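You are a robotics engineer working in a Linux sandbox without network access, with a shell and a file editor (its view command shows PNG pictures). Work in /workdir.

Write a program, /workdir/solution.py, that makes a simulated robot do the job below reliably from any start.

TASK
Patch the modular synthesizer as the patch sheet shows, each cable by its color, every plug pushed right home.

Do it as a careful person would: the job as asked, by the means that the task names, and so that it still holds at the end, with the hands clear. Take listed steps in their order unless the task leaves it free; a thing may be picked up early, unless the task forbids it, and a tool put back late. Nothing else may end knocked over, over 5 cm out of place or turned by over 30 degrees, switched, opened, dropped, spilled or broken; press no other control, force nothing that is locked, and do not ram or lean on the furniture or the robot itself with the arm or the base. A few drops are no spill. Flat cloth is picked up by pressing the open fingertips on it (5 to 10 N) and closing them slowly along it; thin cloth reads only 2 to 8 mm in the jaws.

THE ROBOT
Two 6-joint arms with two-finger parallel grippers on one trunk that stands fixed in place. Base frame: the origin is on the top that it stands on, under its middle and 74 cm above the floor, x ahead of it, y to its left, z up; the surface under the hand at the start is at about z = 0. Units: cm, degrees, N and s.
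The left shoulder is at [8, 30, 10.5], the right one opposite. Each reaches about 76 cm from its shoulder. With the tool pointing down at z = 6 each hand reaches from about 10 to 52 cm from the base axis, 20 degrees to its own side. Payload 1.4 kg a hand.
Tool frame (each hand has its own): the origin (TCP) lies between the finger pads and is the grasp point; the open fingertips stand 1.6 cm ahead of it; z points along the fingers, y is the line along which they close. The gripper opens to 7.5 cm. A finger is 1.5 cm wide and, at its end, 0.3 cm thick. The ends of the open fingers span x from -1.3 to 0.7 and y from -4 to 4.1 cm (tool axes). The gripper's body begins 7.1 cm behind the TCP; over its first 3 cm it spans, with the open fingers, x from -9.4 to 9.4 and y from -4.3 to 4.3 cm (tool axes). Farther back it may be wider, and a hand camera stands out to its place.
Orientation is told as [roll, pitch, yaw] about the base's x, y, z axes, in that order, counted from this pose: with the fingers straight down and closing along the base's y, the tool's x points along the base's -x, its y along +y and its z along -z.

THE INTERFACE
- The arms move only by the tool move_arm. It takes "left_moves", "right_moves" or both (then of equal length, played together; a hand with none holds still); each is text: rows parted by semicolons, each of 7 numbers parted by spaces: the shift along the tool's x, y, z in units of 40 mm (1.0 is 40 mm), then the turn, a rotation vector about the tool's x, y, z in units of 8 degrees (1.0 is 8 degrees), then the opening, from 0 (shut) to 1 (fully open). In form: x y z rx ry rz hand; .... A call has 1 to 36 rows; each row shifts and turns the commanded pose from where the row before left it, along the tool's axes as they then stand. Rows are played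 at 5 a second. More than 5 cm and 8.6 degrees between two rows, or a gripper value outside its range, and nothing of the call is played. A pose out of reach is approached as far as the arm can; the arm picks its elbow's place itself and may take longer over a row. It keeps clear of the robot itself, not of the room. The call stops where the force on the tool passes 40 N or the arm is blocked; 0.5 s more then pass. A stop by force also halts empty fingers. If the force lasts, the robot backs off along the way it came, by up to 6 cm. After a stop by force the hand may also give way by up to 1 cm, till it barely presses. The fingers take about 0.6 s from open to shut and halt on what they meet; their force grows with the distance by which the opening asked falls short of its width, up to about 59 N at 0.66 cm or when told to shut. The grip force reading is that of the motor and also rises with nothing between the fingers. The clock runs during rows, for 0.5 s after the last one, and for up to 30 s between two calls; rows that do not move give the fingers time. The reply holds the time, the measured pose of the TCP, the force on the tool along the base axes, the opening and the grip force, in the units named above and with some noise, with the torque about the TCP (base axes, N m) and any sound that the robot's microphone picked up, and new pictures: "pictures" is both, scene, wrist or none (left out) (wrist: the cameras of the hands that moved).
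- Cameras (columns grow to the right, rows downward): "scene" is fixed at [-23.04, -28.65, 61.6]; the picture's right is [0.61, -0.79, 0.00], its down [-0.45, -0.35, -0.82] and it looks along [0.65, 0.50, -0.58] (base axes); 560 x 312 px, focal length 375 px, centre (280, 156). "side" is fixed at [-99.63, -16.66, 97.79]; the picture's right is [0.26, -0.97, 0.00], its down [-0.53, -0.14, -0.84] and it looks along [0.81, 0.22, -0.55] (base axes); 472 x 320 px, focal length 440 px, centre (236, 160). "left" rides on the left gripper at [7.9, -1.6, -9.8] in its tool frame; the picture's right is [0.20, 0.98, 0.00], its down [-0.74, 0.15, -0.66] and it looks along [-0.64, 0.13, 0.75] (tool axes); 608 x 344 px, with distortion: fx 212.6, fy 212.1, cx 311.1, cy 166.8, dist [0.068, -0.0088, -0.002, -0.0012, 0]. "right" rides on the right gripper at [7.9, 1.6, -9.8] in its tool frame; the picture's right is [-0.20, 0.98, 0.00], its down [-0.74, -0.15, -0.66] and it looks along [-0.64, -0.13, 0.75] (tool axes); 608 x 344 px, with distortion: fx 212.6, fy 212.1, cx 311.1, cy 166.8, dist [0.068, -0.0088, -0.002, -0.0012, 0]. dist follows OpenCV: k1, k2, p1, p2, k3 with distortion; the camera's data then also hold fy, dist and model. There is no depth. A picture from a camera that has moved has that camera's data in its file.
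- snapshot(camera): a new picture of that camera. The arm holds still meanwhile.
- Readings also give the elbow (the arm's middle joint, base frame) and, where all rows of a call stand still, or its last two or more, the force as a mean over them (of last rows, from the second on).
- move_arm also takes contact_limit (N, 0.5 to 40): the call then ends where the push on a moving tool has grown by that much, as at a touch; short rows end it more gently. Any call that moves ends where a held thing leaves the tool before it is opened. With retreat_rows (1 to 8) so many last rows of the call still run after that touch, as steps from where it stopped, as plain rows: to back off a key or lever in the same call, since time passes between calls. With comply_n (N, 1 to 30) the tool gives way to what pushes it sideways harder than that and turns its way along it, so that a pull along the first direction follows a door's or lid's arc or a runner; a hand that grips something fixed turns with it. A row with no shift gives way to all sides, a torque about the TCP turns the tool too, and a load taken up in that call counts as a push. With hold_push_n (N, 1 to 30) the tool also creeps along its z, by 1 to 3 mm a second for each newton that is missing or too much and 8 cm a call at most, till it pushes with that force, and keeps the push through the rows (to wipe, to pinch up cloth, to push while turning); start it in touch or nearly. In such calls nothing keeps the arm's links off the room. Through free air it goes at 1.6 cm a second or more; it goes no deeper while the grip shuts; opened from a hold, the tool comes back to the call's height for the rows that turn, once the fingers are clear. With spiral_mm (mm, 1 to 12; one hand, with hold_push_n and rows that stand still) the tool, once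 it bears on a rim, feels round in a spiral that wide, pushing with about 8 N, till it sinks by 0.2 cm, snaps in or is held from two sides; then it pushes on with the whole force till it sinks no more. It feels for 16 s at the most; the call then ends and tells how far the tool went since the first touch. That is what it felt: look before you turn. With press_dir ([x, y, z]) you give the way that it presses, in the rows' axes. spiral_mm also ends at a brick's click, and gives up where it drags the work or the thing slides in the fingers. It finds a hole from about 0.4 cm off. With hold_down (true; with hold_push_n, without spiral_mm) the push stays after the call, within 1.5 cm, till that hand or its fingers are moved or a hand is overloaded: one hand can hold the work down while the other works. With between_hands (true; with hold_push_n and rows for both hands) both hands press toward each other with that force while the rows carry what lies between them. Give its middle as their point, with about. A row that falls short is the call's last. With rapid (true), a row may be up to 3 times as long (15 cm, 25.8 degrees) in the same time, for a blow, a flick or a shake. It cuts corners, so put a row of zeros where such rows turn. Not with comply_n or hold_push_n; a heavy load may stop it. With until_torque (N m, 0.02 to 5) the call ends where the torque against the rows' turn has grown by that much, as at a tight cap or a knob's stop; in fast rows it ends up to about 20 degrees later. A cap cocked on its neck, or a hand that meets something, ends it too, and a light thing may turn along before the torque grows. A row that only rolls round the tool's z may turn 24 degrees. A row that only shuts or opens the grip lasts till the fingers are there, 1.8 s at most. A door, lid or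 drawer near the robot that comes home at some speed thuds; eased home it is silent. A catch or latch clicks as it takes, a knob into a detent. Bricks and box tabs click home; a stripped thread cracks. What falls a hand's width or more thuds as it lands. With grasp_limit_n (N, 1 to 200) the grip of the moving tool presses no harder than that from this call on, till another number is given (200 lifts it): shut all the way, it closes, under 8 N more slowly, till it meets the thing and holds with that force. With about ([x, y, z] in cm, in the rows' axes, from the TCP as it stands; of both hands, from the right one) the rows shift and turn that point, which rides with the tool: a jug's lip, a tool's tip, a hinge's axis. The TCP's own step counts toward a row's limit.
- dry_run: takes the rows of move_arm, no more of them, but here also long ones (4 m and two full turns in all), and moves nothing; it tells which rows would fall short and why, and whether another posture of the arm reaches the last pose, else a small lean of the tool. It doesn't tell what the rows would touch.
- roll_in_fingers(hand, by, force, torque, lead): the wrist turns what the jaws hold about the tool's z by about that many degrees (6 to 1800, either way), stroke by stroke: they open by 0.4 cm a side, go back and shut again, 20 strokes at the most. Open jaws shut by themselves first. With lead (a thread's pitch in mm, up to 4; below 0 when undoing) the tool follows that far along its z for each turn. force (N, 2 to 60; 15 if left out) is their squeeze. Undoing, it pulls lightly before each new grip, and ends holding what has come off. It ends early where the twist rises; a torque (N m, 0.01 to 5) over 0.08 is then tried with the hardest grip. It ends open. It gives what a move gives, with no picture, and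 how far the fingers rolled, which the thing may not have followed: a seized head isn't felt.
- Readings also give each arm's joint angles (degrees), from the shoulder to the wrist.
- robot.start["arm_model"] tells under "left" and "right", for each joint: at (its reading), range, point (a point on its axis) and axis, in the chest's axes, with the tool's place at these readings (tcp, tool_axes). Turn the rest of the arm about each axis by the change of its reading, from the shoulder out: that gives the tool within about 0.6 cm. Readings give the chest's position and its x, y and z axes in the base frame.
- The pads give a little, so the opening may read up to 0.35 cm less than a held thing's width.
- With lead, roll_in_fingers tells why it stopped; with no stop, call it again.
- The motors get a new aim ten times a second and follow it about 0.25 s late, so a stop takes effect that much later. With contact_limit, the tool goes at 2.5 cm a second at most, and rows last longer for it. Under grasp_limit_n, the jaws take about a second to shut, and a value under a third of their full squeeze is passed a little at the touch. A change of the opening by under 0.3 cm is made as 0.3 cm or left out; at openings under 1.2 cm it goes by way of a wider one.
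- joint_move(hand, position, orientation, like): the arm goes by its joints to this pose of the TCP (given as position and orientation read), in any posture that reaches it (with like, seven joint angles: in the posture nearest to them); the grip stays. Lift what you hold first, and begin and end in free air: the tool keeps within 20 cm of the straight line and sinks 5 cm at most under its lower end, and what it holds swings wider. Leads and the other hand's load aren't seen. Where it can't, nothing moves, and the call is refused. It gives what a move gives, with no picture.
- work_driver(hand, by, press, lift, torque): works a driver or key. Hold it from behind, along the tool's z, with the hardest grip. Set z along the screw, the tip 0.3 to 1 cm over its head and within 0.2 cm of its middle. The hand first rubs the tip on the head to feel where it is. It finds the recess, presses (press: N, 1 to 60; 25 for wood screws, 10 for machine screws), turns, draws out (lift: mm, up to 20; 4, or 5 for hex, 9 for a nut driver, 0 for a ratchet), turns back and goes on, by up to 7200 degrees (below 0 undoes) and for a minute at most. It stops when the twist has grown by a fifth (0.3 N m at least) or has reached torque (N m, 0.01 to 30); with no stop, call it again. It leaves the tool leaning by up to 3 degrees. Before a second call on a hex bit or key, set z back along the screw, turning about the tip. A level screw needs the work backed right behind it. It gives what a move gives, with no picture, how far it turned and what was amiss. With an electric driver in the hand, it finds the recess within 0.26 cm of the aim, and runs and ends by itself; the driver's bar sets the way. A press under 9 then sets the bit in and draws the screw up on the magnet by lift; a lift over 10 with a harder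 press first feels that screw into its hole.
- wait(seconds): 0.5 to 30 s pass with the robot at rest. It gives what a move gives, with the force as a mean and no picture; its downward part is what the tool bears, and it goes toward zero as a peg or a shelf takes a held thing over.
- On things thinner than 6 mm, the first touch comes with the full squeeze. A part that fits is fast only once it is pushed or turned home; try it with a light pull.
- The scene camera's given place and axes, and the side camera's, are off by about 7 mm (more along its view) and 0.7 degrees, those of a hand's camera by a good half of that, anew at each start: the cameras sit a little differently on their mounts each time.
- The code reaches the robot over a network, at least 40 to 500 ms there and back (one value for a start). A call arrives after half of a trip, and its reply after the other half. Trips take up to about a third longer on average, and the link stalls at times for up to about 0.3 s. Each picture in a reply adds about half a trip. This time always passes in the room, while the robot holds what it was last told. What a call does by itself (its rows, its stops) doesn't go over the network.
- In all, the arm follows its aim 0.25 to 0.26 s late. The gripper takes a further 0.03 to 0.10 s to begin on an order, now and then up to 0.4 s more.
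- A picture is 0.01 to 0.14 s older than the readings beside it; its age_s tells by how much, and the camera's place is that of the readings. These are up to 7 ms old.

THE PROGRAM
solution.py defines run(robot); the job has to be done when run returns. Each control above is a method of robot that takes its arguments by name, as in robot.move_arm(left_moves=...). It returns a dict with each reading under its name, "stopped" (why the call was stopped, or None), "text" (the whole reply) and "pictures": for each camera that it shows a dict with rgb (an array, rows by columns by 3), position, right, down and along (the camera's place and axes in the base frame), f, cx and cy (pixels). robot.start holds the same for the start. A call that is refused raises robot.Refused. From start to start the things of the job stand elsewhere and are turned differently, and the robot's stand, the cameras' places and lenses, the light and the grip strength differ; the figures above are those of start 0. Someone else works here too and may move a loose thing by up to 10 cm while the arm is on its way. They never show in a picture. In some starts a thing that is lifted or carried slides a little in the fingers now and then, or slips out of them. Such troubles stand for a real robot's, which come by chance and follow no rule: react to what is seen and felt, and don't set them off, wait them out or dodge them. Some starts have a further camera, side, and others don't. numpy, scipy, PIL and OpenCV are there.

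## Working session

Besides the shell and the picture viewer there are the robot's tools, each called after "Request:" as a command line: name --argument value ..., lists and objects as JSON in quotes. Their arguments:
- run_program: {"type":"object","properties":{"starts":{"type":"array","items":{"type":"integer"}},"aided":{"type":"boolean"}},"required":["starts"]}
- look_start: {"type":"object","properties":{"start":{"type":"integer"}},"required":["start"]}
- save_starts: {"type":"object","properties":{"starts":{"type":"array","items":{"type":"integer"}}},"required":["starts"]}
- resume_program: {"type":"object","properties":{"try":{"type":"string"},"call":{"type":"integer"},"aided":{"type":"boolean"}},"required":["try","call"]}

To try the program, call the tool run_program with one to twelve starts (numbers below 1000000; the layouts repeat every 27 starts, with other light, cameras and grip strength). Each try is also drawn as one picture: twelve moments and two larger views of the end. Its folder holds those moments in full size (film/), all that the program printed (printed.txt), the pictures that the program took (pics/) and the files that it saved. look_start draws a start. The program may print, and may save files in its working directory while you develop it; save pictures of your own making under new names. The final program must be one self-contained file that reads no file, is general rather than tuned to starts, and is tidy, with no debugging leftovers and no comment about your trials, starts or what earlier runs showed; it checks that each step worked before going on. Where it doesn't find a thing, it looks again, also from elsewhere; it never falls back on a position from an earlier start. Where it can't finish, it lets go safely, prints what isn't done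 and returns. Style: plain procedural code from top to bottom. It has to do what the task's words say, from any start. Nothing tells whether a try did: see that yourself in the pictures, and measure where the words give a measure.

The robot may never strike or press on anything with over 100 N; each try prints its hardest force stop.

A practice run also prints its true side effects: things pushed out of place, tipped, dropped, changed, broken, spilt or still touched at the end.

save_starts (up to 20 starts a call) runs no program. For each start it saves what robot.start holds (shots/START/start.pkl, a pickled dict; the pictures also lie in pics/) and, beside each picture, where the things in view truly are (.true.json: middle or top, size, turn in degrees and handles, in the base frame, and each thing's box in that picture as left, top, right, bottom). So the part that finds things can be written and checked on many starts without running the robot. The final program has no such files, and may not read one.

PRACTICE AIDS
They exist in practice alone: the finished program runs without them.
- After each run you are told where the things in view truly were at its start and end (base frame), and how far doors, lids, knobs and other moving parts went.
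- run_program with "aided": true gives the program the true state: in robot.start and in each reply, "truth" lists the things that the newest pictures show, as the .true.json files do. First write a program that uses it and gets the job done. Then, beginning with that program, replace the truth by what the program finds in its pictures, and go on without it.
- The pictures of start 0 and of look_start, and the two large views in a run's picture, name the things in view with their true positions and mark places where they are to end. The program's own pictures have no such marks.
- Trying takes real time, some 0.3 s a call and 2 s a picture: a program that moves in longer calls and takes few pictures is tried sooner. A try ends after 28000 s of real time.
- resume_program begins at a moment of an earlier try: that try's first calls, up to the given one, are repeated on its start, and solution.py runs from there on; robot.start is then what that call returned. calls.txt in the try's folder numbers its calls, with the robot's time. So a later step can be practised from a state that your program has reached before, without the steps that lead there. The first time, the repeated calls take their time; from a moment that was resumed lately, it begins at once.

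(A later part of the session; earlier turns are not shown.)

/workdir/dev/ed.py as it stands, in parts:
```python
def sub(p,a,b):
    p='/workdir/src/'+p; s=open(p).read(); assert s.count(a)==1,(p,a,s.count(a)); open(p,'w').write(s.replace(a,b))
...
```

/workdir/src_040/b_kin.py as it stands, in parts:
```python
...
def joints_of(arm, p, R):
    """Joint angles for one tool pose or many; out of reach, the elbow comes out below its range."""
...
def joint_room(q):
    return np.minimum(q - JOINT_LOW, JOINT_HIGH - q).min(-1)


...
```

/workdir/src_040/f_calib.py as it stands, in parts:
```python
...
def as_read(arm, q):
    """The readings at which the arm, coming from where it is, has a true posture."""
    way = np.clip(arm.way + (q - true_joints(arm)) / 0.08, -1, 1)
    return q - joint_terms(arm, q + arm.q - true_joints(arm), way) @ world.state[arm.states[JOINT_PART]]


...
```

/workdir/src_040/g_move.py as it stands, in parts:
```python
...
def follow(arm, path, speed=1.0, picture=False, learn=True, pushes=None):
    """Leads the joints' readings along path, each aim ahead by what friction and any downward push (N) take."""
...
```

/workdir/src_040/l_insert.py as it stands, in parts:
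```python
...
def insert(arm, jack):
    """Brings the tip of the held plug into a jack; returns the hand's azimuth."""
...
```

```bash
cd /workdir && cat src/i_plug.py src/j_plan.py
```

```text
# ---------------------------------------------------------------- seeing plugs
# A plug is six numbers: the middle of its body, and the direction in which its pin points.

TIP = 2.75  # from the body's middle to the pin's tip
PIN = 1.4
PLUG_RADIUS = 0.6
HUES = {"red": 4, "yellow": 43, "green": 128, "blue": 218}
COLOURS = (*HUES, "white")
# Half of a plug's outline: along its axis, across, ahead on an end's ellipse; the normal across and ahead; a weight.
HALF_OUTLINE = np.float32([(s, 0.6, 0, 1, 0, 1) for s in np.linspace(-1.15, 1.15, 6)]
                          + [(1.35, 0.42, 0.43, 0, 1, 1.2), (1.35, 0.29, 0.52, 0, 1, 1.2),
                             (-1.35, 0.52, -0.3, 0, -1, 0.6),
                             (-1.7, 0.35, 0, 1, 0, 0.8), (-2.0, 0.3, 0, 1, 0, 0.8), (-2.3, 0.25, 0, 1, 0, 0.7),
                             (-2.9, 0.18, 0, 1, 0, 0.5), (-3.3, 0.18, 0, 1, 0, 0.3)]
                          + [(s, 0.175, 0, 1, 0, 0.4) for s in (1.7, 2.0, 2.3)])
OUTLINE = np.vstack([HALF_OUTLINE, HALF_OUTLINE * np.float32([1, -1, 1, -1, 1, 1])])
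ON_PIN = OUTLINE[:, 0] > 1.5


def table_points(view, pixels, height):
    sight = rays(view, pixels)
    return view["p"] + sight * ((view["p"][2] - height) / np.maximum(-sight[..., 2:], 0.02))


def balanced(view):
    """The picture with the colour cast taken out, by the grey of the table."""
    if "balanced" not in view:
        rows, columns = np.mgrid[4:view["grey"].shape[0]:8, 4:view["grey"].shape[1]:8]
        spots = table_points(view, np.stack([columns, rows], -1), 0)
        table = (length(spots - [30, 0, 0]) < 50) & (spots[..., 0] > 0) & (in_axes(world.room, spots)[..., 1] < 5)
        table &= (view["free"][rows, columns] > 0) & (view["grey"][rows, columns] > 25) & (synth_distance(spots) > 4)
        if table.sum() > 150:
            colours = view["rgb"][rows, columns][table] + 1.0
            world.balance[view["name"]] = np.median(colours / colours.mean(1, keepdims=True), 0)
        view["balanced"] = view["rgb"] / np.float32(world.balance.get(view["name"], 1))
    return view["balanced"]


def tint(view, colour):
    """How much each pixel looks like plastic of a colour, from 0 to 1."""
    if colour not in view:
        hue, saturation, value = cv2.split(cv2.cvtColor(blur(balanced(view), 0.6), cv2.COLOR_RGB2HSV))
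        if colour == "white":
            light = value * (1 - saturation)
            size = int(np.clip(2.6 * view["lens"][0] / max(view["p"][2] - 5, 10), 9, 55)) | 1
            darkest = cv2.morphologyEx(blur(value, 1.5), cv2.MORPH_OPEN, np.ones((size, size), np.uint8))
            around = np.sqrt(darkest * cv2.medianBlur(np.uint8(np.minimum(value, 255)), size))
            lighter = np.log((light + 15) / (around + 15)) / 0.5 - 0.2
            view[colour] = np.clip(lighter, 0, 1) * np.clip(2.2 - 5 * saturation, 0, 1)
        else:
            off = np.abs((hue - HUES[colour] + 180) % 360 - 180) / (1.8 if colour in ("green", "blue") else 1)
            vivid = (saturation * value / (value + 12) - 0.2) / 0.25
            view[colour] = np.clip(vivid, 0, 1) * np.clip((24 - off) / 10, 0, 1)
    return view[colour]


def behind_synth(eye, points):
    """Whether the synthesizer's case hides points from an eye."""
    start, way = in_axes(world.panel, eye), (points - eye) @ world.panel[1] + 1e-9
    low, high = (np.array([-20.3, -6.8, -9]) - start) / way, (np.array([20.3, 6.8, -0.1]) - start) / way
    return np.maximum(np.minimum(low, high).max(-1), 0) < np.minimum(np.maximum(low, high).min(-1), 1)


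def outline_pixels(view, plugs, reach):
    """For each plug, the pixels that lie by reach (cm) inside and outside the points of its outline."""
    middles, ways = np.float32(plugs[:, :3]), np.float32(plugs[:, 3:])
    sight = unit(middles - view["p"])
    across = unit(np.cross(ways, sight))
    ahead = np.cross(sight, across)
    frames = np.stack([ways, across, ahead * np.abs((ways * sight).sum(-1, keepdims=True))], 1)
    points = middles[:, None] + OUTLINE[:, :3] @ frames
    normals = OUTLINE[:, 3:5] @ np.stack([across, ahead], 1)
    inward = np.where(OUTLINE[:, 4] == 0, np.minimum(reach, np.abs(OUTLINE[:, 1])), reach)
    return project(view, points - normals * inward[:, None]), project(view, points + normals * reach)


def likeness(view, colour, plugs, sharp=False):
    """How well each plug fits the view, up to about 1: by areas of colour, or by sharp edges."""
    pixel = float(length(plugs[:, :3].mean(0) - view["p"])) / view["lens"][0]
    inside, outside = outline_pixels(view, plugs, 0.9 * pixel if sharp else max(0.2, pixel))
    seen = sample(view["free"], inside) * sample(view["free"], outside)
    own = sample(tint(view, colour), inside)
    if sharp:
        step = length(sample(balanced(view), inside) - sample(balanced(view), outside))
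        evidence = 2 * step / (step + 50) * np.where(ON_PIN, 0.8, 0.3 + 0.7 * own)
    else:
        evidence = (1.3 * own - 0.3 - sample(tint(view, colour), outside)) * ~ON_PIN
        opposite = np.roll(np.where(seen, evidence, 1), len(HALF_OUTLINE), 1)
        evidence = 0.4 * evidence + 0.6 * np.minimum(evidence, opposite)
    return (seen * evidence) @ OUTLINE[:, 5] / OUTLINE[~ON_PIN, 5].sum() * ~behind_synth(view["p"], plugs[:, :3])


def implausibility(plugs):
    """A penalty for plugs that reach into the table or the synthesizer, and a small one for those that float."""
    ends = plugs[:, None, :3] + plugs[:, None, 3:] * np.array([TIP, 1.35, -1.35])[:, None]
    sunk = np.maximum([0, 0.45, 0.45] - np.minimum(ends[..., 2], synth_distance(ends)), 0).max(1)
    heights = ends[..., 2] - floor_under(ends) - PLUG_RADIUS
    floating = 0.04 * np.tanh(np.abs(heights[:, 1:]).sum(1) / 0.8) + 0.08 * np.tanh(np.maximum(heights[:, 0], 0) / 0.8)
    return 0.3 * sunk + floating


def lies_flat(plug):
    return plug[2] - floor_under(plug[:3]) < PLUG_RADIUS + 0.7 and abs(plug[5]) < 0.25


def settled(plug):
    """A plug that lies nearly flat, with its middle at the height that this implies."""
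    if not lies_flat(plug):
        return plug
    rise = plug[5] if abs(plug[5]) > 0.05 else 0
    return normal_plugs(np.r_[plug[:2], floor_under(plug[:3]) + PLUG_RADIUS + 1.35 * abs(rise), plug[3:5], rise])


def climb(score, start, spread, rounds=7, count=120):
    """Seeks the best of some numbers near a start by drawing ever closer around the best so far."""
    best, top, covariance = start, -np.inf, np.diag(np.square(spread))
    for _ in range(rounds):
        trials = np.vstack([best, world.dice.multivariate_normal(best, covariance, count, method="cholesky")])
        scores = score(trials)
        elite = trials[np.argsort(-scores)[:count // 8]]
        covariance = 0.25 * covariance + 0.75 * (elite - best).T @ (elite - best) / len(elite)
        best, top = elite[0], scores.max()
    return best, top


def normal_plugs(numbers):
    return np.concatenate([numbers[..., :3], unit(numbers[..., 3:])], -1)


def fit_plug(views, colour, plug):
    """The plug near a given one that fits the views best, and how well."""
    def score(trials):
        plugs = normal_plugs(trials)
        return np.mean([likeness(view, colour, plugs) for view in views], 0) - implausibility(plugs)

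    best, top = climb(score, plug, np.repeat((0.3, 0.15), 3))
    return normal_plugs(best), top


def adjusted(view, colour, plug, changes):
    """The plug that fits a view best when changed by about as much as each of some changes, and how well it fits."""
    def score(shares):
        plugs = normal_plugs(plug + shares @ changes)
        return (likeness(view, colour, plugs) + likeness(view, colour, plugs, True)) / 2 - 0.005 * (shares ** 2).sum(-1)

    best, top = climb(score, np.zeros(len(changes)), np.ones(len(changes)), count=40 * len(changes))
    return normal_plugs(plug + best @ changes), top


def shifting(v):
    return np.r_[v, 0, 0, 0]


def tilting(v):
    return np.r_[0, 0, 0, v]


def refit_plug(view, colour, plug, normal):
    """The plug, shifted and turned in a plane until it fits a view best, and how well that is."""
    across = unit(np.cross(normal, plug[3:]))
    changes = [shifting(0.5 * across), shifting(0.5 * np.cross(normal, across)), tilting(0.1 * across)]
    return adjusted(view, colour, plug, changes)


def sharpened(views, colour, plug):
    """The plug with the direction that its edges show in the views."""
    fits = [refit_plug(view, colour, plug, unit(plug[:3] - view["p"]))[0] for view in views]
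    normals = np.array([np.cross(unit(fit[:3] - view["p"]), fit[3:]) for fit, view in zip(fits, views)])
    return settled(np.r_[plug[:3], unit(np.linalg.solve(normals.T @ normals + 0.03 * np.eye(3), plug[3:]))])


def on_table(spots):
    return (spots[:, 0] > -10) & (box_distance(in_axes(world.room, spots), (-65, -52, -9), (65, 25, 0)) < 0)


def blob_pixels(view, colour):
    """The middles of patches of a colour that are about as thick as a plug."""
    thickness = cv2.distanceTransform(np.uint8(tint(view, colour) > 0.45) * view["free"], cv2.DIST_L2, 5)
    smooth = blur(thickness, 2.5)
    pixels = np.argwhere((smooth >= cv2.dilate(smooth, np.ones((7, 7), np.uint8))) & (thickness > 1.3))[:, ::-1]
    if not len(pixels):
        return pixels
    spots = table_points(view, pixels, PLUG_RADIUS)
    radii = thickness[pixels[:, 1], pixels[:, 0]] * length(spots - view["p"]) / view["lens"][0]
    return pixels[(radii > 0.3) & (radii < 2.2) & on_table(spots)]


def cord_exit(view, colour):
    """A place on the table where a cord of a colour runs out of the view, or None."""
    rim = view["free"] > cv2.erode(view["free"], np.ones((9, 9), np.uint8), borderValue=0)
    pixels = np.argwhere(rim & (tint(view, colour) > 0.6))[:, ::-1]
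    if not len(pixels):
        return None
    spots = table_points(view, pixels, 0)
    spots = spots[on_table(spots) & (in_axes(world.room, spots)[:, 1] < 8) & ~behind_synth(view["p"], spots)]
    return world.dice.choice(spots) if len(spots) > 5 else None


def sphere_directions(count):
    heights = np.linspace(-1, 1, count + 2)[1:-1]
    return heading(137.5 * np.arange(count)) * np.sqrt(1 - heights ** 2)[:, None] + UP * heights[:, None]


def find_plugs(views, colour, flat=False):
    """The loose plugs of a colour that some views show, each with its likeness, the best first."""
    trials, level = [], heading(np.arange(0, 360, 15))
    for view, pixel in [(view, pixel) for view in views for pixel in blob_pixels(view, colour)]:
        spot = table_points(view, pixel, PLUG_RADIUS)
        plugs = [np.hstack([spot + level * along, level]) for along in (-0.4, 0.4)]
        if not flat:
            ways = sphere_directions(70)
            spots = spot - unit(spot - view["p"]) * np.arange(0.5, length(spot - view["p"]) - 9, 0.7)[:, None]
            spots = spots[(spots[:, 2] < 13) & (synth_distance(spots) > 0.3) & (synth_distance(spots) < 12)]
            plugs += [np.hstack([np.tile(place, (len(ways), 1)), ways]) for place in spots]
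        plugs = np.vstack(plugs)
        plugs = plugs[room_distance(plugs[:, :3], 21) > 0.2]
        if len(plugs):
            scores = np.mean([likeness(v, colour, plugs) for v in views], 0) - implausibility(plugs)
            best = np.argmax(scores)
            turned = np.argmax(scores - 9 * (plugs[:, 3:] @ plugs[best, 3:] > 0.3))
            trials += [(plugs[i], scores[i]) for i in (best, turned) if scores[i] > 0.05]
    trials.sort(key=lambda trial: -trial[1])
    fits = sorted((fit_plug(views, colour, plug) for plug, _ in trials[:8 * len(views)]), key=lambda fit: -fit[1])
    found = []
    for plug, score in fits:
        seated = any(rod_distance(plug[:3], *rod[:2]) < 1.1 for rod in standing_rods())
        known = any(rod_distance(plug[:3], p[:3] - 2 * p[3:], p[:3] + 2 * p[3:]) <= 1 for p, _ in found)
        if score > 0.35 and not seated and not known:
            found.append((plug, score))
    return found


# ---------------------------------------------------------------- choosing grasps and insertions
# A grasp's slant is the angle between fingers and plug. The tool leans by as much when the plug stands in a jack.

PINCH = np.array([-0.35, 0, 0.6])  # where the plug's axis passes between the pads, in tool axes
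LEAD = 0.5  # from there on to the middle of the plug's body
FLAT_SLANT = 56  # the least with which a plug can be taken that lies flat on the table
USEFUL_SLANTS = (12, 20, 28, 36, 44, 50, FLAT_SLANT, 61)
STEEP_SLANTS = tuple(range(70, 131, 10))  # a plug so held has to be set down and taken anew
WRONG_SLANTS = tuple(range(-140, 0, 10))  # a plug so held can only be moved
LAG_LIMIT = np.array([8.8, 8.6, 8.8, 11.8, 11.8, 11.8])  # degrees; a joint that trails more counts as blocked
FIRM = 30.0  # N
NARROW_GAP = 1.8
GRAZE = 1.0  # by so much the open fingers may be too wide for the room beside a plug


def held_at(slant):
    way = about_axis(1, slant)[..., 2]
    return np.concatenate([PINCH + LEAD * way, way], -1)


def slant_of(held):
    return math.degrees(math.atan2(held[3], held[5]))


def lead_of(held):
    return (held[:3] - PINCH) @ held[3:]


def pivot_of(held):
    """The point of the tool about which a held plug turns between the pads."""
    return held[:3] - lead_of(held) * held[3:]


def grasp_axes(plug, slant, spin):
    way = plug[3:]
    level = unit(np.cross(UP, way) + 1e-6)
    return np.column_stack([np.cross(level, way), level, way]) @ about_axis(2, spin) @ about_axis(1, -np.asarray(slant))


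def lowest_finger(p, R, gap, part=slice(None)):
    fingers = hand_balls(1, gap)[0][part]
    return (p[..., 2:] + R[..., 2, :] @ fingers[:, :3].T - fingers[:, 3]).min(-1)


def grasp_place(plug, R, gap, aside):
    """Where the tool has a plug between its pads, and how far the floor makes it stay short of that."""
    p = plug[:3] - plug[3:] * LEAD - R @ PINCH + aside * R[..., 1]
    short = np.maximum(floor_under(plug[:3]) - lowest_finger(p, R, gap), 0)
    return p + UP * short[..., None], short


def plug_rod(plug):
    return plug[:3] + plug[3:] * 1.2, plug[:3] - plug[3:] * 1.6, PLUG_RADIUS


def grasps(arm, plug, loose, gap, skew, aside):
    """The ways in which an arm can take a plug from among loose ones, each with its cost.

    With a skew the fingers turn the plug as they close; set aside, they fit in beside something and push it off that.
    """
    slant, spin = grid(USEFUL_SLANTS + STEEP_SLANTS + WRONG_SLANTS, np.arange(0, 360, 7.5))
    gap, R, floor = gap + abs(skew) / 30, about_axis(2, skew) @ grasp_axes(plug, slant, spin), floor_under(plug[:3])
    p, short = grasp_place(plug, R, gap, aside)
    q, gate = joints_of(arm, p, R), joints_of(arm, p + 5 * way_out(R), R)
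    room = np.minimum(joint_room(q), joint_room(gate) + 2)
    rolled = np.degrees(np.arcsin(np.abs(R[:, 2, 1]))) * (plug[2] - floor < 2.2)
    fit = np.flatnonzero((room > 2.5) & (short < 1.1) & (rolled < 24) & (R[:, 2, 2] < -0.3) & (foot_distance(p) > 11))
    cost = 0.2 * np.maximum(10 - room, 0) + 5 * short + 25 * np.maximum(short - 0.6, 0)
    cost += 0.05 * rolled + 0.01 * np.abs(q[:, 4])
    cost += 0.1 * abs(skew) + 3 * abs(aside) + 4 * np.maximum(16 - foot_distance(p), 0)
    q, gate, rods = q[fit], gate[fit], standing_rods()
    clear = np.minimum(clearance(arm, q, gap - GRAZE, rods, floor), clearance(arm, gate, gap, rods) - 0.5)
    cost[fit] += np.interp(clear, (-0.6, 0, 0.1, 1), (45, 30, 3.6, 0))
    cost[fit] += 6 * np.clip(-clearance(arm, q, gap, cord_rods(), floor), 0, 1.5)
    beside = clearance(arm, q, gap, rods + [plug_rod(near) for near in loose], floor)
    cost[fit] += np.interp(beside, (-0.7, -0.3, 0.4), (16, 3, 0))
    return [SimpleNamespace(arm=arm, plug=plug, slant=slant[i], R=R[i], gap=gap, aside=aside, cost=cost[i])
            for i in fit[clear > -0.6]]


def upright_pose(held, tip, azimuth):
    """Tool poses that stand the held plug upright with its tip at a place."""
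    way = held[3:]
    side = unit([0, 1, 0] - way * way[1])
    R = pointing(azimuth, 0) @ np.array([np.cross(side, way), side, way])
    return tip - R @ (held[:3] + TIP * way), R


def strength(arm, q, point):
    """With how many newtons the arm can push down at a point."""
    return (LAG_LIMIT * STIFFNESS / (np.abs(joint_torques(arm, q, point, -UP)) + 1e-6)).min(-1)


def pushing_slant(arm, jack, azimuths):
    """For each azimuth, the slant at which a plug is best pushed home, and the force that is to be had there."""
    slants, rods, forces = np.array([14, 19, 24, 29, 34, 40]), standing_rods(jack), []
    for slant in slants:
        place = jack_place(jack)
        deep, high = (joints_of(arm, *upright_pose(held_at(slant), place + UP * up, azimuths)) for up in (-PIN, 2))
        fit = (joint_room(deep) > 5) & (joint_room(high) > 2) & (clearance(arm, deep, 2.6, rods) > 0.2)
        forces.append(np.minimum(strength(arm, deep, place), FIRM + 0.01 * slant) * fit)
    return slants[np.argmax(forces, 0)], np.max(forces, 0)


def insertions(arm, held, jack):
    """The azimuths from which an arm can put the held plug into a jack, and their costs, the best first."""
    place, rods = jack_place(jack), standing_rods(jack)
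    facing = azimuth_of(world.panel[1][:, 1])
    azimuth = facing + np.arange(-80, 81, 8)
    p, R = upright_pose(held, place - UP * PIN / 2, azimuth)
    q, gate = joints_of(arm, p, R), joints_of(arm, p + UP * 5, R)
    room = np.minimum(joint_room(q), joint_room(gate) + 2)
    clear = np.minimum(clearance(arm, q, 2.6, rods), clearance(arm, gate, 1.2, rods) - 0.5)
    force = pushing_slant(arm, jack, azimuth)[1]
    sight = place + (p + UP + R @ arm.mount[0] - place)[:, None] * np.linspace(0.1, 0.9, 17)[:, None]
    hidden = sum(rod_distance(sight, a, b + UP * 2).min(1) < 1.1 for a, b, _ in rods)
    cost = (4 * np.maximum(1 - clear, 0) + 0.2 * np.maximum(10 - room, 0) + 0.5 * np.maximum(FIRM - force, 0)
            + 1.5 * hidden + 0.025 * np.abs(q[:, 4]) + 0.02 * np.abs(azimuth - facing))
    order = [i for i in np.argsort(cost) if room[i] > 3 and clear[i] > 0.2 and force[i] > 17]
    return azimuth[order], cost[order]


def insertion_costs(arm, jack):
    """What it costs an arm to insert a plug that it holds at each slant that will do."""
    costs = {slant: insertions(arm, held_at(slant), jack)[1] for slant in USEFUL_SLANTS}
    costs = {slant: cost[0] + 0.05 * abs(slant - 30) + 0.2 * max(slant - FLAT_SLANT, 0)
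             for slant, cost in costs.items() if len(cost)}
    if FLAT_SLANT in costs:
        costs |= {slant: costs[FLAT_SLANT] + 3 + 0.001 * (slant - 80) ** 2 for slant in STEEP_SLANTS}
    return costs
```

```bash
cd /workdir && cat src/k_take.py src/x_start.py
```

```text
# ---------------------------------------------------------------- finding and taking plugs

SURE = 0.6  # the likeness from which on a thing counts as a plug


def likely_spots(colour):
    """Places to look at for a loose plug of a colour, the likeliest first."""
    if colour in world.last_seen:
        yield world.last_seen[colour]
    for name in world.fixed_cameras:
        for plug, _ in find_plugs([snapshot(name)], colour, flat=True)[:1]:
            yield plug[:3]
    for uv in ((0, -20), (-27, -27), (27, -27), (0, -2), (-32, -8), (32, -8), (0, -40)):
        yield on_plane(world.panel, uv) * [1, 1, 0]


def plugs_near(spot, colour):
    """The loose plugs of a colour that are found by looking at a spot and along their cord, seen from two sides."""
    views = [look_at(handiest(spot), spot, (24, 30, 38), (50, 70, 88))]
    for _ in range(4):
        found = find_plugs(views[-2:], colour)
        if len(views) > 1 and found and found[0][1] > SURE:
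            world.search_views = views[-2:]
            return [sharpened(views[-2:], colour, plug) for plug, score in found if score > SURE]
        found = found or find_plugs(views[-1:], colour)
        spot = found[0][0][:3] if found else cord_exit(views[-1], colour)
        if spot is None:
            break
        if found:
            way = azimuth_of(found[0][0][3:])
            views.append(look_at(handiest(spot), spot, (18, 23, 29), (30, 42, 55), views[-2:], (way - 90, way + 90)))
        else:
            views.append(look_at(handiest(spot), spot, (30, 38), (50, 70, 88), views[-1:]))
    return []


def neighbours(colour):
    """The loose plugs of other colours that the last search showed; where they are is noted for later."""
    plugs = []
    for own in (own for own in COLOURS if own != colour):
        for plug, score in find_plugs(world.search_views, own, flat=True):
            plugs.append(plug)
            if score > 0.8:
                world.last_seen.setdefault(own, plug[:3])
    return plugs


def locate(colour):
    for spot in likely_spots(colour):
        with suppress(RuntimeError):
            plugs = plugs_near(spot, colour)
            if plugs:
                world.last_seen[colour] = plugs[0][:3]
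                return plugs
    return []


def repetition(grasp):
    """A cost for a grasp on a plug that was tried before and still lies there, the more so if it is much the same."""
    return sum(4 + 6 * (tried.arm is grasp.arm and tried.R[:, 2] @ grasp.R[:, 2] > 0.94)
               for tried in world.tried if math.dist(tried.plug[:3], grasp.plug[:3]) < 2.5)


def choose_grasp(plugs, colour, costs, whim):
    """The best grasp on one of the plugs; one that no insertion can follow costs more. Whim varies the choice."""
    options, detour, around = [], 14 if tether(colour) is None else 25, plugs + neighbours(colour)
    for arm, plug in product(ARMS, plugs):
        loose = [near for near in around if 0.8 < length(near[:3] - plug[:3]) < 15]
        wide = 3.0 if lies_flat(plug) else 3.8
        jaws = [(wide, skew, 0) for skew in range(-60, 61, 20)] + [(NARROW_GAP, 0, aside) for aside in (-0.45, 0, 0.45)]
        for gap, skew, aside in jaws:
            bias = 2 * (gap < wide) + world.dice.uniform(0, 4 * whim)
            for grasp in grasps(arm, plug, loose, gap, skew, aside):
                onward = costs[arm.name].get(grasp.slant, detour + 0.03 * angle_between(grasp.R[:, 2], -UP))
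                options.append((grasp.cost + onward + repetition(grasp) + bias + world.dice.uniform(0, whim), grasp))
    if not options:
        raise RuntimeError("the plug is out of reach")
    world.tried.append(min(options, key=lambda option: option[0])[1])
    return world.tried[-1]


def swing(a, b):
    """The least rotation that takes one direction to another."""
    return turn(unit(np.cross(a, b)) * angle_between(a, b))


def held_plug(arm):
    p, R = true_pose(arm)
    return np.r_[p + R @ arm.held[:3], R @ arm.held[3:]]


def hold(arm, plug):
    """Notes that the hand holds a plug that is so placed now."""
    p, R = true_pose(arm)
    arm.held = np.r_[(plug[:3] - p) @ R, plug[3:] @ R]


def check_held(arm):
    """Corrects the held plug's place by the hand's own camera, as far as that can tell: not along the line of sight."""
    view = see(arm)
    plug, side = held_plug(arm), true_pose(arm)[1][:, 1]
    across = unit(np.cross(plug[:3] - view["p"], side))
    plug, score = adjusted(view, arm.colour, plug, [shifting(0.5 * across), shifting(0.08 * side)])
    if score > 0.25:
        hold(arm, plug)


def close_on(arm, plug, grounded):
    """Shuts the fingers on a plug, which grounded fingertips pick up from what it lies on, and checks the grip."""
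    p, R = true_pose(arm)
    arm.held = None
    grip(arm, 0, picture=True)
    if not 0.85 < arm.width < 1.35:
        raise RuntimeError("the fingers did not close on the plug's body")
    lifted = grounded * (lowest_finger(p, R, 1.1, slice(4)) - floor_under(plug[:3]))
    arm.held = normal_plugs(np.r_[(plug[:3] + lifted * UP - p) @ R, plug[3:] @ R] * [1, 0, 1, 1, 0, 1])
    arm.taken_towards = azimuth_of(plug[3:])
    check_held(arm)
    if slant_of(arm.held) > 0 and not -0.7 < lead_of(arm.held) < 1.45:
        arm.held = None
        raise RuntimeError("the grip is too near an end of the plug")
    withdraw(arm, 4)


def pick_up(arm, plug, R, aside, halt):
    """Brings the open fingers around a plug, looking at it anew now and at a halt on the way, and lifts it."""
    for off in (halt, 0):
        view = see(arm)
        normal = UP if lies_flat(plug) else unit(plug[:3] - view["p"])
        refit, score = refit_plug(view, arm.colour, plug, normal)
        for slide in (-1.5, 1.5):
            slid, better = refit_plug(view, arm.colour, plug + shifting(slide * plug[3:]), normal)
            if better > score + 0.1:
                refit, score = slid, better
        if score < 0.3:
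            raise RuntimeError("the plug is not where it was")
        plug, R = refit, swing(plug[3:], refit[3:]) @ R
        place, short = grasp_place(plug, R, arm.gap, aside)
        if off or short:
            follow(arm, line_to(arm, place + off * way_out(R), R), speed=0.3, picture=off > 0)
        else:
            reach(arm, place, R)
    grounded = lies_flat(plug) and short > 0
    if grounded:
        press(arm, true_pose(arm)[0], [(0.3, 0, 0.7), (0.6, 0, 0.7), (0.6, 0, 0.7)])
    close_on(arm, plug, grounded)


def take(grasp, colour):
    arm, plug, R = grasp.arm, grasp.plug, grasp.R
    take_turn(arm)
    arm.gap, arm.colour = grasp.gap, colour
    travel(arm, [joints_of(arm, grasp_place(plug, R, grasp.gap, grasp.aside)[0] + 5 * way_out(R), R)], picture=True)
    pick_up(arm, plug, R, grasp.aside, 2.2)


def clutter(colour, points):
    """How much of other cables the last search showed around points on the table, from 0 to 1."""
    ring, most = np.vstack([heading(np.arange(0, 360, 15)) * radius for radius in (1, 2, 3, 4)]), 0
    for view in world.search_views:
        shown = np.max([tint(view, c) for c in COLOURS if c != colour], 0) * view["free"]
        most = np.maximum(most, sample(shown, project(view, points[:, None] + ring)).mean(1) ** 0.5)
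    return most


def table_spots(colour):
    """Open places on the table for a plug of a colour, and a cost for each."""
    spots = np.column_stack(grid(np.arange(4, 56, 2.5), np.arange(-62, 63, 2.5), [PLUG_RADIUS]))
    local = in_axes(world.panel, spots)
    near = (np.abs(local[:, 0]) < 42) & (local[:, 1] > -42)
    spots = spots[near & (synth_distance(spots) > 5) & (foot_distance(spots) > 16)]
    if tether(colour) is None:
        strain = 0
    else:
        spots = spots[length(spots - tether(colour)) < 30]
        strain = 0.5 * np.maximum(length(spots - tether(colour)) - 19, 0)
    return spots, strain + 6 * clutter(colour, spots) + world.dice.uniform(0, 0.7, len(spots))


def take_anew(arm):
    """Sets the held plug flat on the table, tilts the hand over it and takes it again, at a useful slant."""
    plug, (spots, cost) = held_plug(arm), table_spots(arm.colour)
    lead, pivot = lead_of(arm.held), pivot_of(arm.held)
    index, azimuth = grid(range(len(spots)), np.arange(0, 360, 15))
    spots, cost = spots[index.astype(int)], cost[index.astype(int)]
    tilts = np.linspace(90 - min(angle_between(arm.held[3:], UP), 130), 90 - FLAT_SLANT, 13)
    R = pointing(azimuth[:, None], tilts, 180)
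    p = spots[:, None] - R @ pivot
    p[..., 2] -= lowest_finger(p, R, 1.1)
    q = joints_of(arm, p[:, ::6], R[:, ::6])
    cost += 0.08 * length(spots - plug[:3]) + 0.2 * np.maximum(12 - joint_room(q).min(1), 0)
    cost += 0.02 * np.abs(q[:, -1, 4])
    cost += 0.02 * angle_between(heading(azimuth), heading(arm.taken_towards))
    if tether(arm.colour) is not None:  # with its cord in a bow, the plug lies still when it is let go
        cost += 0.12 * np.abs(angle_between(heading(azimuth), (spots - tether(arm.colour)) * [1, 1, 0]) - 50)
    fit = np.flatnonzero(joint_room(q).min(1) > 5)
    fit = fit[np.argsort(cost[fit])[:1500]]
    fit = fit[clearance(arm, q[fit], 1.6, cord_rods(), 0).min(1) > 1.5][:12]
    best = fit[travel(arm, joints_of(arm, p[fit, 0] + 3 * UP, R[fit, 0]), picture=True)]
    see(arm)
    follow(arm, line_to(arm, p[best, 0] + 0.3 * UP, R[best, 0]), speed=0.3)
    grip(arm, 0, squeeze=LIGHT_SQUEEZE)
    rows = [0, 0, *range(len(tilts)), -1, -1]
    bear(arm, p[best, rows] - 0.2 * UP, R[best, rows], 3)
    (p, R), way = true_pose(arm), heading(azimuth[best])
    arm.held, world.last_seen[arm.colour] = None, spots[best]
    grip(arm, NARROW_GAP, picture=True)
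    lying = np.r_[(p + R @ pivot + lead * way)[:2], PLUG_RADIUS, way]
    pick_up(arm, lying, pointing(azimuth[best], tilts[-1], 180), 0, 0.3)


def flat_grasp_costs(plugs, costs):
    """Roughly, what it would cost to take and insert each of many plugs that lie on the table."""
    best, azimuth = np.full(len(plugs), 30.0), azimuth_of(plugs[:, 3:])
    for arm, slant in product(ARMS, (FLAT_SLANT, 90)):
        R = pointing(azimuth[:, None] + [-20, 0, 20], 90 - slant, 180)
        q = joints_of(arm, plugs[:, None, :3] + UP, R)
        cramped = np.maximum(12 - joint_room(q).min(1), 0)
        cramped += 4 * np.maximum(2.5 - clearance(arm, q[:, 1], 3.0, [], 0), 0)
        best = np.minimum(best, costs[arm.name].get(slant, 30) + 0.5 * cramped)
    return best


def level_axes(held, azimuth):
    """Tool axes that have a held plug as nearly level as the table allows, with its pin towards an azimuth."""
    slant = slant_of(held)
    if slant > 0:
        return pointing(azimuth, np.clip(90 - slant, -45, 28), 180)
    return pointing(azimuth, np.clip(90 + slant, -28, 45))


def lay_down(arm, costs):
    """Draws the held plug to a place on the table where it can be taken for its jack, and lets it go."""
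    plug, colour, (spots, cost) = held_plug(arm), arm.colour, table_spots(arm.colour)
    index, twist = grid(range(len(spots)), (0, -40, 40))
    spots, cost = spots[index.astype(int)], cost[index.astype(int)]
    drags = (spots - plug[:3]) * [1, 1, 0]
    swerve = (azimuth_of(drags) - arm.taken_towards + 180) % 360 - 180
    azimuth = arm.taken_towards + swerve * (1 - np.exp(-length(drags) / 12)) + twist
    R = level_axes(arm.held, azimuth)
    p = spots - R @ arm.held[:3]
    p[:, 2] -= np.minimum(lowest_finger(p, R, 1.2), (p + R @ (arm.held[:3] + TIP * arm.held[3:]))[:, 2]) - 0.5
    cost += flat_grasp_costs(np.hstack([spots, heading(azimuth)]), costs) + 0.06 * length(drags)
    cost += 0.015 * np.abs(swerve) + 0.06 * np.abs(twist) + np.maximum(8 - length(drags), 0)
    ahead = p + UP * 3 - unit(drags) * np.minimum(length(drags) / 2, 8)[:, None]
    q, before = joints_of(arm, p, R), joints_of(arm, ahead, R)
    fit = np.flatnonzero(np.minimum(joint_room(q), joint_room(before)) > 5)
    fit = fit[np.minimum(*(clearance(arm, x[fit], 3.0, cord_rods(), 0) for x in (q, before))) > 1]
    fit = fit[np.argsort(cost[fit])[:12]]
    best = fit[travel(arm, before[fit])]
    follow(arm, line_to(arm, p[best], R[best]), speed=0.4)
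    grip(arm, 3.0)
    arm.held, world.last_seen[colour] = None, spots[best]
    withdraw(arm, 5)


def stands_in(plug, jack):
    return rod_distance(plug[:3], jack_place(jack), jack_place(jack) + 3 * UP) < 0.8 and plug[5] < -0.8


def fetch(colour, jack, whim):
    """Gets a plug into a hand that can insert it, first moving or turning it if it lies awkwardly.

    Returns that arm, or None if the plug seems to stand in the jack already.
    """
    costs = {arm.name: insertion_costs(arm, jack) for arm in ARMS}
    for moves in range(4):
        plugs = locate(colour)
        if not plugs or any(stands_in(plug, jack) for plug in plugs):
            world.filled[jack] = colour
            world.doubtful.add(jack)
            return None
        grasp = choose_grasp(plugs, colour, costs, whim + 0.5 * moves)
        take(grasp, colour)
        if grasp.slant in costs[grasp.arm.name]:
            if grasp.slant in STEEP_SLANTS:
                take_anew(grasp.arm)
            return grasp.arm
        lay_down(grasp.arm, costs)
    raise RuntimeError("the plug will not lie within reach")


# ---------------------------------------------------------------- the job

def begin(robot):
    """Takes stock of the robot and finds the panel in the fixed cameras' pictures."""
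    world.robot, world.dice = robot, np.random.default_rng(1)
    world.filled, world.doubtful, world.home, world.snapped = {}, set(), set(), False
    world.last_seen, world.search_views, world.balance, world.tried, world.mishaps = {}, [], {}, [], 0
    world.fixed_cameras = [name for name in ("scene", "side") if name in robot.start["pictures"]]
    for index, arm in enumerate(ARMS):
        arm.drawn = SimpleNamespace(base=np.array([6, 30 * arm.side, 10.5]), axes=np.eye(3))
        arm.states = 3 + index * len(ARM_DOUBT) + np.arange(len(ARM_DOUBT))
        arm.q, arm.held, arm.parked, arm.in_step, arm.calibrated = None, None, False, True, False
        arm.lag, arm.way = np.array([-FRICTION, FRICTION]), np.zeros(6)
    take_reply(robot.start)
    for arm in ARMS:
        p, R = tool_pose(arm.drawn, arm.q)
        arm.first_view = view_of(arm.name, robot.start["pictures"][arm.name])
        arm.drawn.mount = (arm.first_view["p"] - p) @ R, R.T @ arm.first_view["R"]
        arm.aim, arm.gap, arm.squeeze = arm.q, min(arm.width, FULL_GAP), FULL_SQUEEZE
    fixed = [view_of(name, robot.start["pictures"][name]) for name in world.fixed_cameras]
    _, place, view = max(((*find_panel(view), view) for view in fixed), key=lambda match: match[0])
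    closer = panel_near(view, place)
    world.overseer, world.overseen = view["name"], place if closer is None else closer
    set_state(np.r_[place, ARM_GUESS, ARM_GUESS])
    world.doubt = np.diag(np.r_[3, 3, 2.5, ARM_DOUBT, ARM_DOUBT] ** 2)
    world.room = world.panel
    for arm in ARMS:
        centres, radii = robot_balls(arm, arm.q, FULL_GAP)
        arm.at_rest = arm_rods(arm, arm.q)
        arm.wall = max(21.0, float((in_axes(world.room, centres)[:, 1] + radii).max()))


def prepare():
    """Calibrates both arms against the panel and reads the sheet; returns the colour that belongs in each jack."""
    for arm in sorted(ARMS, key=lambda arm: -length(arm.base - world.panel[0])):
        calibrate(arm)
    pin_panel()
    return {jack: colour for colour, jacks in read_sheet() for jack in jacks}
```

```bash
cd /workdir && cat dev/ed.py && cat > /tmp/e41.py <<'EOF'
import sys; sys.path.insert(0,'/workdir/dev')
from ed import sub, cut
sub('g_move', '''    """Leads the tool through true poses, pushing down all the while."""
    q = joints_of(arm, p, R)
    if joint_room(q).min() < -1:
        raise RuntimeError("a pose is out of reach")
    follow(arm, [as_read(arm, posture) for posture in q], pushes=np.broadcast_to(pushes, len(q)))
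''', '''    """Leads the tool through true poses, as far as it can reach them, pushing down all the while."""
    q = joints_of(arm, p, R)
    fit = joint_room(q) > -1
    if not fit.any():
        raise RuntimeError("a pose is out of reach")
    follow(arm, [as_read(arm, posture) for posture in q[fit]], pushes=np.broadcast_to(pushes, len(q))[fit])
''')
EOF
head -c 600 dev/ed.py
```

```text
def sub(p,a,b):
    p='/workdir/src/'+p; s=open(p).read(); assert s.count(a)==1,(p,a,s.count(a)); open(p,'w').write(s.replace(a,b))
def cut(p,a,b,new):
    p='/workdir/src/'+p; s=open(p).read(); i=s.index(a); j=s.index(b,i) if b else len(s); open(p,'w').write(s[:i]+new+s[j:])
def sub(p,a,b):
    p='/workdir/src/'+p; s=open(p).read(); assert s.count(a)==1,(p,a,s.count(a)); open(p,'w').write(s.replace(a,b))
def cut(p,a,b,new):
    p='/workdir/src/'+p; s=open(p).read(); i=s.index(a); j=s.index(b,i) if b else len(s); open(p,'w').write(s[:i]+new+s[j:])
```

```bash
cd /workdir && cat src/h_look.py src/e_room.py | head -380
```

```text
# ---------------------------------------------------------------- looking

def finger_shapes(width, sign):
    """Convex pieces of a finger, by their corners in tool axes."""
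    return [np.array([(x, sign * (width / 2 + y), z)
                      for z, rear, thick in pair for x in (FINGER_FRONT, rear) for y in (0, thick)])
            for pair in zip(FINGER, FINGER[1:] + ((-6.9, -5.5, 2.4),))]


def uncovered(view, shapes):
    """Where in a view none of some convex shapes is."""
    free = np.ones(view["grey"].shape, np.uint8)
    for shape in shapes:
        cv2.fillConvexPoly(free, cv2.convexHull(np.round(project(view, shape)).astype(np.int32)), 0)
    return cv2.erode(free, np.ones((3, 3), np.uint8))


def snapshot(name):
    return view_of(name, world.robot.snapshot(camera=name)["pictures"][name])


def in_tool(arm, view):
    """A hand camera's view in the tool's axes, free where the hand itself is not."""
    view = dict(view, p=arm.mount[0], R=arm.mount[1])
    palm = np.column_stack(grid((-4, 1.2), np.linspace(-4.7, 4.7, 7), (-6.0, -8.5)))
    return dict(view, free=uncovered(view, [palm, *finger_shapes(arm.width, 1), *finger_shapes(arm.width, -1)]))


def hand_view(arm):
    """What the hand's camera shows now, from where the filter believes it to be."""
    picture = world.reply["pictures"].get(arm.name)
    return dict(in_tool(arm, view_of(arm.name, picture) if picture else snapshot(arm.name)), **hand_camera(arm))


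def see(arm):
    """The hand camera's view; where it shows the panel, the calibration is brought up to date with it."""
    view = hand_view(arm)
    fitted = register(view, world.panel, (0.5, 1.0) if arm.calibrated else (3, 5))
    if fitted is None:
        return view
    along = fitted["marks"][0][:, 0]
    if not arm.calibrated and min(-along.min(), along.max()) < 1.6 * MODULE_WIDTH:
        return view  # the modules look alike, so at first only a match of both outer ones counts
    learn_from(arm, fitted)
    arm.calibrated = True
    return dict(fitted, **hand_camera(arm))


def find_panel(view):
    """How well the panel matches where it matches best, all over the table, and its x, y and yaw there."""
    matches = [(*best_shift(view, level_plane(45, -8, yaw), 35, 0.5), yaw) for yaw in range(-165, -14, 3)]
    score, shift, yaw = max(matches, key=lambda match: match[0])
    return score, np.r_[on_plane(level_plane(45, -8, yaw), shift)[:2], yaw]


def panel_near(view, place):
    """The panel's x, y and yaw, near a guess at them, as a fixed camera has it; or None."""
    fitted = register(view, level_plane(*place), (1.5, 2.5))
    if fitted is None:
        return None
    uv, pixels = fitted["marks"]
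    return least_squares(lambda guess: (project(view, on_plane(level_plane(*guess), uv)) - pixels).ravel(), place).x


def track_panel():
    """Follows the synthesizer with a fixed camera, in case it has been moved."""
    view = snapshot(world.overseer)
    place = panel_near(view, world.overseen)
    if place is None:
        score, guess = find_panel(view)
        if score > 1.3 * best_shift(view, level_plane(*world.overseen), 2, 0.5)[0]:
            place = panel_near(view, guess)
    if place is not None and length((place - world.overseen) * [1, 1, 0.3]) > 0.6:
        set_state(world.state + np.pad(place - world.overseen, (0, len(world.state) - 3)))
        world.doubt[:3, :3] += np.diag([0.3, 0.3, 0.8]) ** 2
        world.overseen = place


def sighting(arm, spot, distance, azimuth, elevation, spin, past=17):
    """Postures, and the camera's places, from which it sees a spot past the fingertips, at an angle to the fingers."""
    sight = pointing(azimuth, 90 - elevation, spin)
    R = sight @ about_axis(1, past)
    place = spot - sight[..., 2] * np.asarray(distance)[..., None]
    return joints_of(arm, place - R @ arm.mount[0], R), place


def free_postures(arm, q, rods):
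    """The indices of those postures that are well within the joints' ranges and well clear of everything."""
    fit = np.flatnonzero(joint_room(q) > 8)
    return fit[clearance(arm, q[fit], arm.width, rods) > 3]


def unseen_share(arm, q, spots):
    """For each posture, the share of some spots that the hand's camera doesn't have well within its picture."""
    view, (p, R) = in_tool(arm, arm.first_view), tool_pose(arm, q)
    inner = cv2.erode(view["free"], np.ones((31, 31), np.uint8), borderValue=0)
    return 1 - sample(inner, project(view, (spots - p[:, None]) @ R)).mean(1)


def look_at(arms, spots, distances, elevations, earlier=(), facing=()):
    """A view of one spot or several by the first of some arms that can take one.

    If it can be done, it is from another side than the earlier views, and faces one of some azimuths.
    """
    spots = np.atleast_2d(spots)
    spot, (step, angles) = spots.mean(0), (30, [17]) if len(spots) == 1 else (15, [13, 17, 21])
    around = range(0, 360, step)
    distance, elevation, swerve, spin, past = grid(distances, elevations, around, around, angles)
    for arm in arms:
        q, places = sighting(arm, spot, distance, azimuth_of(spot - arm.base) + swerve, elevation, spin, past)
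        fit = free_postures(arm, q, standing_rods())
        if len(fit):
            break
    else:
        raise RuntimeError("found no place to look from")
    q, places = q[fit], places[fit]
    cost = 0.3 * effort(q, arm.q) + among_cords(arm, q) + 0.4 * length(places - spot)
    cost += 30 * behind_synth(spot + UP, places) + 200 * unseen_share(arm, q, spots) + world.dice.uniform(0, 1, len(q))
    for view in earlier:
        cost += 0.5 * np.maximum(40 - angle_between(places - spot, view["p"] - spot), 0)
    if len(facing):
        cost += 0.3 * angle_between((spot - places)[:, None] * [1, 1, 0], heading(np.array(facing))).min(1)
    take_turn(arm)
    travel(arm, q[np.argsort(cost)[:12]], picture=True)
    return see(arm)


def handiest(spot):
    """The arms, first the one at work, unless the other is much nearer to a spot."""
    return sorted(ARMS, key=lambda arm: length(spot - arm.base) + 12 * arm.parked)


def all_jacks():
    return on_plane(world.panel, list(JACK_UV.values()))


def calibrate(arm):
    """Shows the panel to an arm's camera from several sides."""
    views = []
    for u in 3 * (0, -6, 6):
        if arm.calibrated:
            views.append(look_at([arm], on_plane(world.panel, (u, -2)), (22, 28, 36), (35, 50, 70), views))
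        else:
            views.append(look_at([arm], all_jacks(), (32, 38, 44), (50, 65), views))
        if sum("marks" in view for view in views) == 3:
            return
    raise RuntimeError("the panel is not to be seen")


def pin_panel():
    """Takes the panel's place as given from now on, so that places once measured stay true."""
    shared = world.doubt[:, :3]
    world.doubt = world.doubt - shared @ np.linalg.solve(shared[:3] + 1e-4 * np.eye(3), shared.T)


# ---------------------------------------------------------------- keeping clear of things

# A finger's sections in tool axes: z, the x of its rear edge, its thickness.
FINGER = ((1.55, -0.65, 0.25), (0.7, -1.5, 0.4), (-0.3, -2.3, 0.55), (-1.4, -3.1, 0.75), (-3.2, -4.3, 1.55),
          (-5.3, -5.5, 2.4))
FINGER_FRONT = 0.35
FULL_GAP = 7.5
# Balls around the arm's links: the link, a place in its axes counted from its end, a radius with some to spare.
ARM_BALLS = np.array([(1, 0, 0, -13, 5), (1, 0, 0, 0, 5.5), (2, 0, 0, -24, 5), (2, 0, 0, -16, 4.5), (2, 0, 0, -8, 4.5),
                      (2, 0, 0, 0, 5), (3, -5.5, 0, 0, 4.2), (3, 0, 0, 0, 4.2)])


def other(arm):
    return RIGHT if arm is LEFT else LEFT


@lru_cache(maxsize=128)
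def hand_balls(side, gap):
    """Balls (x, y, z, radius) in tool axes that stand for the fingers, and those for the rest of the hand."""
    fingers = [(x, sign * (gap + thick) / 2, z - min(thick / 2, 0.2), thick / 2) for z, rear, thick in FINGER
               for x in (FINGER_FRONT - thick / 2, rear + thick / 2) for sign in (1, -1)]
    fingers += [(-9.3, y, -5.5, 0.8) for y in (-3.6, 0, 3.6)]
    body = [(x, y, -8.3, 2.1) for x in (-7.6, -4.2, -0.8) for y in (-2.7, 0, 2.7)] + [(-4.4, 0, -12.3, 3.8)]
    camera = [(x, -1.6 * side * x / 8.5, -10.9, r) for x, r in ((1.5, 1.1), (3.5, 1.1), (5.5, 1.1), (8.5, 2.0))]
    return np.array(fingers), np.array(body + camera)


def robot_balls(arm, q, gap):
    """Centres and radii of the balls of the fingers, the hand and the arm, in this order."""
    places, frames = chain(arm, q)
    own = np.vstack(hand_balls(arm.side, round(gap, 1)))
    links = ARM_BALLS[:, 0].astype(int)
    on_hand = places[..., 5:, :] + own[:, :3] @ np.swapaxes(frames[..., 5, :, :], -1, -2)
    on_arm = places[..., links, :] + np.einsum("...kab,kb->...ka", frames[..., links, :, :], ARM_BALLS[:, 1:4])
    return np.float32(np.concatenate([on_hand, on_arm], -2)), np.float32(np.r_[own[:, 3], ARM_BALLS[:, 4]])


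def box_distance(local, low, high):
    excess = [np.maximum(low[k] - local[..., k], local[..., k] - high[k]) for k in range(3)]
    outside = np.sqrt(sum(np.maximum(e, 0) ** 2 for e in excess))
    return outside + np.minimum(np.maximum(np.maximum(excess[0], excess[1]), excess[2]), 0)


def rod_distance(points, start, end):
    offsets, way = points - np.float32(start), np.float32(end) - np.float32(start)
    along, span = offsets @ way, float(way @ way) + 1e-9
    share = np.clip(along / span, 0, 1)
    return np.sqrt(np.maximum(np.einsum("...a,...a", offsets, offsets) - share * (2 * along - share * span), 0))


def in_axes(plane, points):
    return (points - np.float32(plane[0])) @ np.float32(plane[1])


def synth_distance(points):
    local = in_axes(world.panel, points)
    case = box_distance(local, (-20.3, -6.8, -9), (20.3, 6.8, 0))
    return np.minimum(case, box_distance(local, (-18, 4.1, -9), (18, 5.9, 1.5)))


def floor_under(points):
    """The height of what lies below points: the panel or the table."""
    return PANEL_HEIGHT * (np.abs(in_axes(world.panel, points)[..., :2]) < (20.3, 6.8)).all(-1)


def room_distance(points, wall):
    """Distance to the synthesizer, the sheet and the wall behind it, and the robot's pole."""
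    local = in_axes(world.room, points)
    leaning = in_axes(((0, 7.5, -PANEL_HEIGHT), about_axis(0, -31)), local)
    return np.minimum.reduce([synth_distance(points), wall - local[..., 1],
                              box_distance(leaning, (-28, 0, -10), (28, 30, 32)),
                              rod_distance(points, (0, 0, 0), (0, 0, 7)) - 5.9,
                              rod_distance(points, (0, 0, 7), (-18, 0, 80)) - 5.5])


def foot_distance(points):
    """Distance to the nearer of the arms' feet, from which the robot keeps its tools."""
    return np.minimum(*(length(points - arm.drawn.base * [1, 1, 0]) for arm in ARMS))


def arm_rods(arm, q):
    """An arm as obstacles for the other, generously."""
    places, frames = chain(arm, q)
    tool = places[5] + np.array([[-1, 0, -1], [-4.4, 0, -8], [8.5, 0, -10.7]]) @ frames[5].T
    return [(arm.base * [1, 1, 0], arm.base, 7), (places[0], places[1], 7), (places[1], places[2], 8.5),
            (places[2], tool[1], 9), (tool[1], tool[0], 6.5), (tool[1], tool[2], 4), *trailing_cord(arm, q)]


def jack_place(jack):
    return on_plane(world.panel, JACK_UV[jack])


def standing_rods(skip=None):
    """The plugs that stand in their jacks, as obstacles."""
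    return [(jack_place(jack), jack_place(jack) + UP * 3.4, 0.6) for jack in world.filled if jack != skip]


def cord_rods():
    """The standing plugs with the cords that rise from them, which could catch in the back of the hand."""
    return [(start, end + UP * 6, 2.5) for start, end, _ in standing_rods()]


def tether(colour):
    """The place of the jack that holds a cable's other plug, or None."""
    return next((jack_place(jack) for jack, owner in world.filled.items() if owner == colour), None)


def trailing_cord(arm, q):
    """Roughly where the cord of the plug that an arm holds will hang, as obstacles for the other arm."""
    if arm.held is None:
        return []
    (p, R), end = tool_pose(arm, q), tether(arm.colour)
    start, way = p + R @ arm.held[:3], R @ arm.held[3:]
    if end is None:
        knots = [start, start - 8 * way, (start - 14 * way) * [1, 1, 0]]
    else:
        slack = np.clip((34 - length(end - start)) / 2.5, 2, 9)
        knots = [start, start - (2 + slack) * way, end + (4 + slack) * UP, end]
    return [(a, b, 3.5) for a, b in zip(knots, knots[1:])]


def clearance(arm, q, gap, rods, floor=None):
    """The least distance of the arm to the room, the other arm and rods, for one posture or many.

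    The fingers may touch a floor of a given height.
    """
    centres, radii = robot_balls(arm, q, gap)
    raised, fingers = centres.copy(), slice(len(hand_balls(1, 1)[0]))
    if floor is not None:
        raised[..., fingers, 2] = np.maximum(raised[..., fingers, 2], floor + radii[fingers] + (1.2 if floor else 3))
    distance = np.minimum(room_distance(raised, arm.wall), raised[..., 2])
    for start, end, radius in rods + other(arm).at_rest:
        distance = np.minimum(distance, rod_distance(centres, start, end) - radius)
    hand = slice(0, -len(ARM_BALLS))
    own_base = rod_distance(centres[..., hand, :], arm.base * [1, 1, 0], arm.base + UP * 3) - 7 - radii[hand]
    wrist_out = ((centres[..., -1, :] - arm.base) * heading(q[..., 0])).sum(-1) - 4
    return np.minimum.reduce([(distance - radii).min(-1), own_base.min(-1), wrist_out])


def among_cords(arm, q):
    """How deep the hand is where cords lie or arch over the panel, or how far it hoists or strains a held cable."""
    p = tool_pose(arm, q)[0]
    depth = 10 - p[..., 2] if arm.held is None else np.abs(p[..., 2] - 13) - 3
    if world.filled:
        top = 18 if arm.held is None else 8
        depth = np.maximum(depth, -box_distance(in_axes(world.panel, p), (-27, -16, -20), (27, 14, top)))
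    if arm.held is not None and tether(arm.colour) is not None:
        depth = np.maximum(depth, 5 * (length(p - tether(arm.colour)) - 24))
    return np.maximum(depth, 0)


def effort(a, b):
    """The rows that a joint move takes, roughly."""
    return length((b - a) * [0.22, 0.2, 0.17, 0.12, 0.12, 0.12])


def between(a, b, count):
    return a + (b - a) * np.linspace(0, 1, count + 1)[1:, None]


def waypoints(arm, ends):
    """Postures that a way between two ends might lead through."""
    p, R = tool_pose(arm, ends)
    inward = unit((arm.base - p) * [1, 1, 0])
    raised = [joints_of(arm, p + UP * up + inward * back, R)
              for up, back in ((6, 0), (12, 0), (12, 8), (20, 4), (6, 10))]
    tucked = [ends * [1, 0, 0, 0, 0.5, 0.5] + [0, *bend, 0, 0]
              for bend in ((-15, 85, 75), (-35, 110, 60), (0, 60, 75), (-20, 60, 20))]
    strewn = world.dice.uniform(ends.min(0) - 35, ends.max(0) + 35, (30, 6))
    return np.clip(np.vstack([*raised, *tucked, strewn]), JOINT_LOW + 4, JOINT_HIGH - 4)


def plan_path(arm, start, goal):
    """Postures that lead from start to goal clear of everything and, where it can be done, of the cords."""
    ends, rods = np.array([start, goal]), standing_rods() + arm_rods(other(arm), other(arm).q)
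    margins = np.minimum(clearance(arm, ends, arm.width, rods) - 0.4, 2.5)
    vias = waypoints(arm, ends)
    nodes = np.vstack([ends, vias[clearance(arm, vias, arm.width, rods) > 2.5]])
    steps = effort(nodes[:, None], nodes)
    sweep = nodes[:, None, None] + (nodes - nodes[:, None])[:, :, None] * np.linspace(0.1, 0.9, 5)[:, None]
    costs = steps * (1 + 0.35 * among_cords(arm, sweep).mean(-1)) + 1.5
    checked = set()
    while True:
        total, after = dijkstra(costs, indices=1, return_predecessors=True)
        if np.isinf(total[0]):
            return None
        route = [0]
        while route[-1] != 1:
            route.append(after[route[-1]])
        unchecked = [edge for edge in zip(route, route[1:]) if edge not in checked]
        if not unchecked:
            return list(nodes[route[1:]])
        a, b = unchecked[0]
        checked.add((a, b))
        path = between(nodes[a], nodes[b], int(steps[a, b] * 2.5) + 2)
        wanted = np.minimum(margins[:, None] + 0.3 * effort(ends[:, None], path), 2.5).min(0)
        if (clearance(arm, path, arm.width, rods) < wanted).any():
            costs[a, b] = costs[b, a] = 0
```

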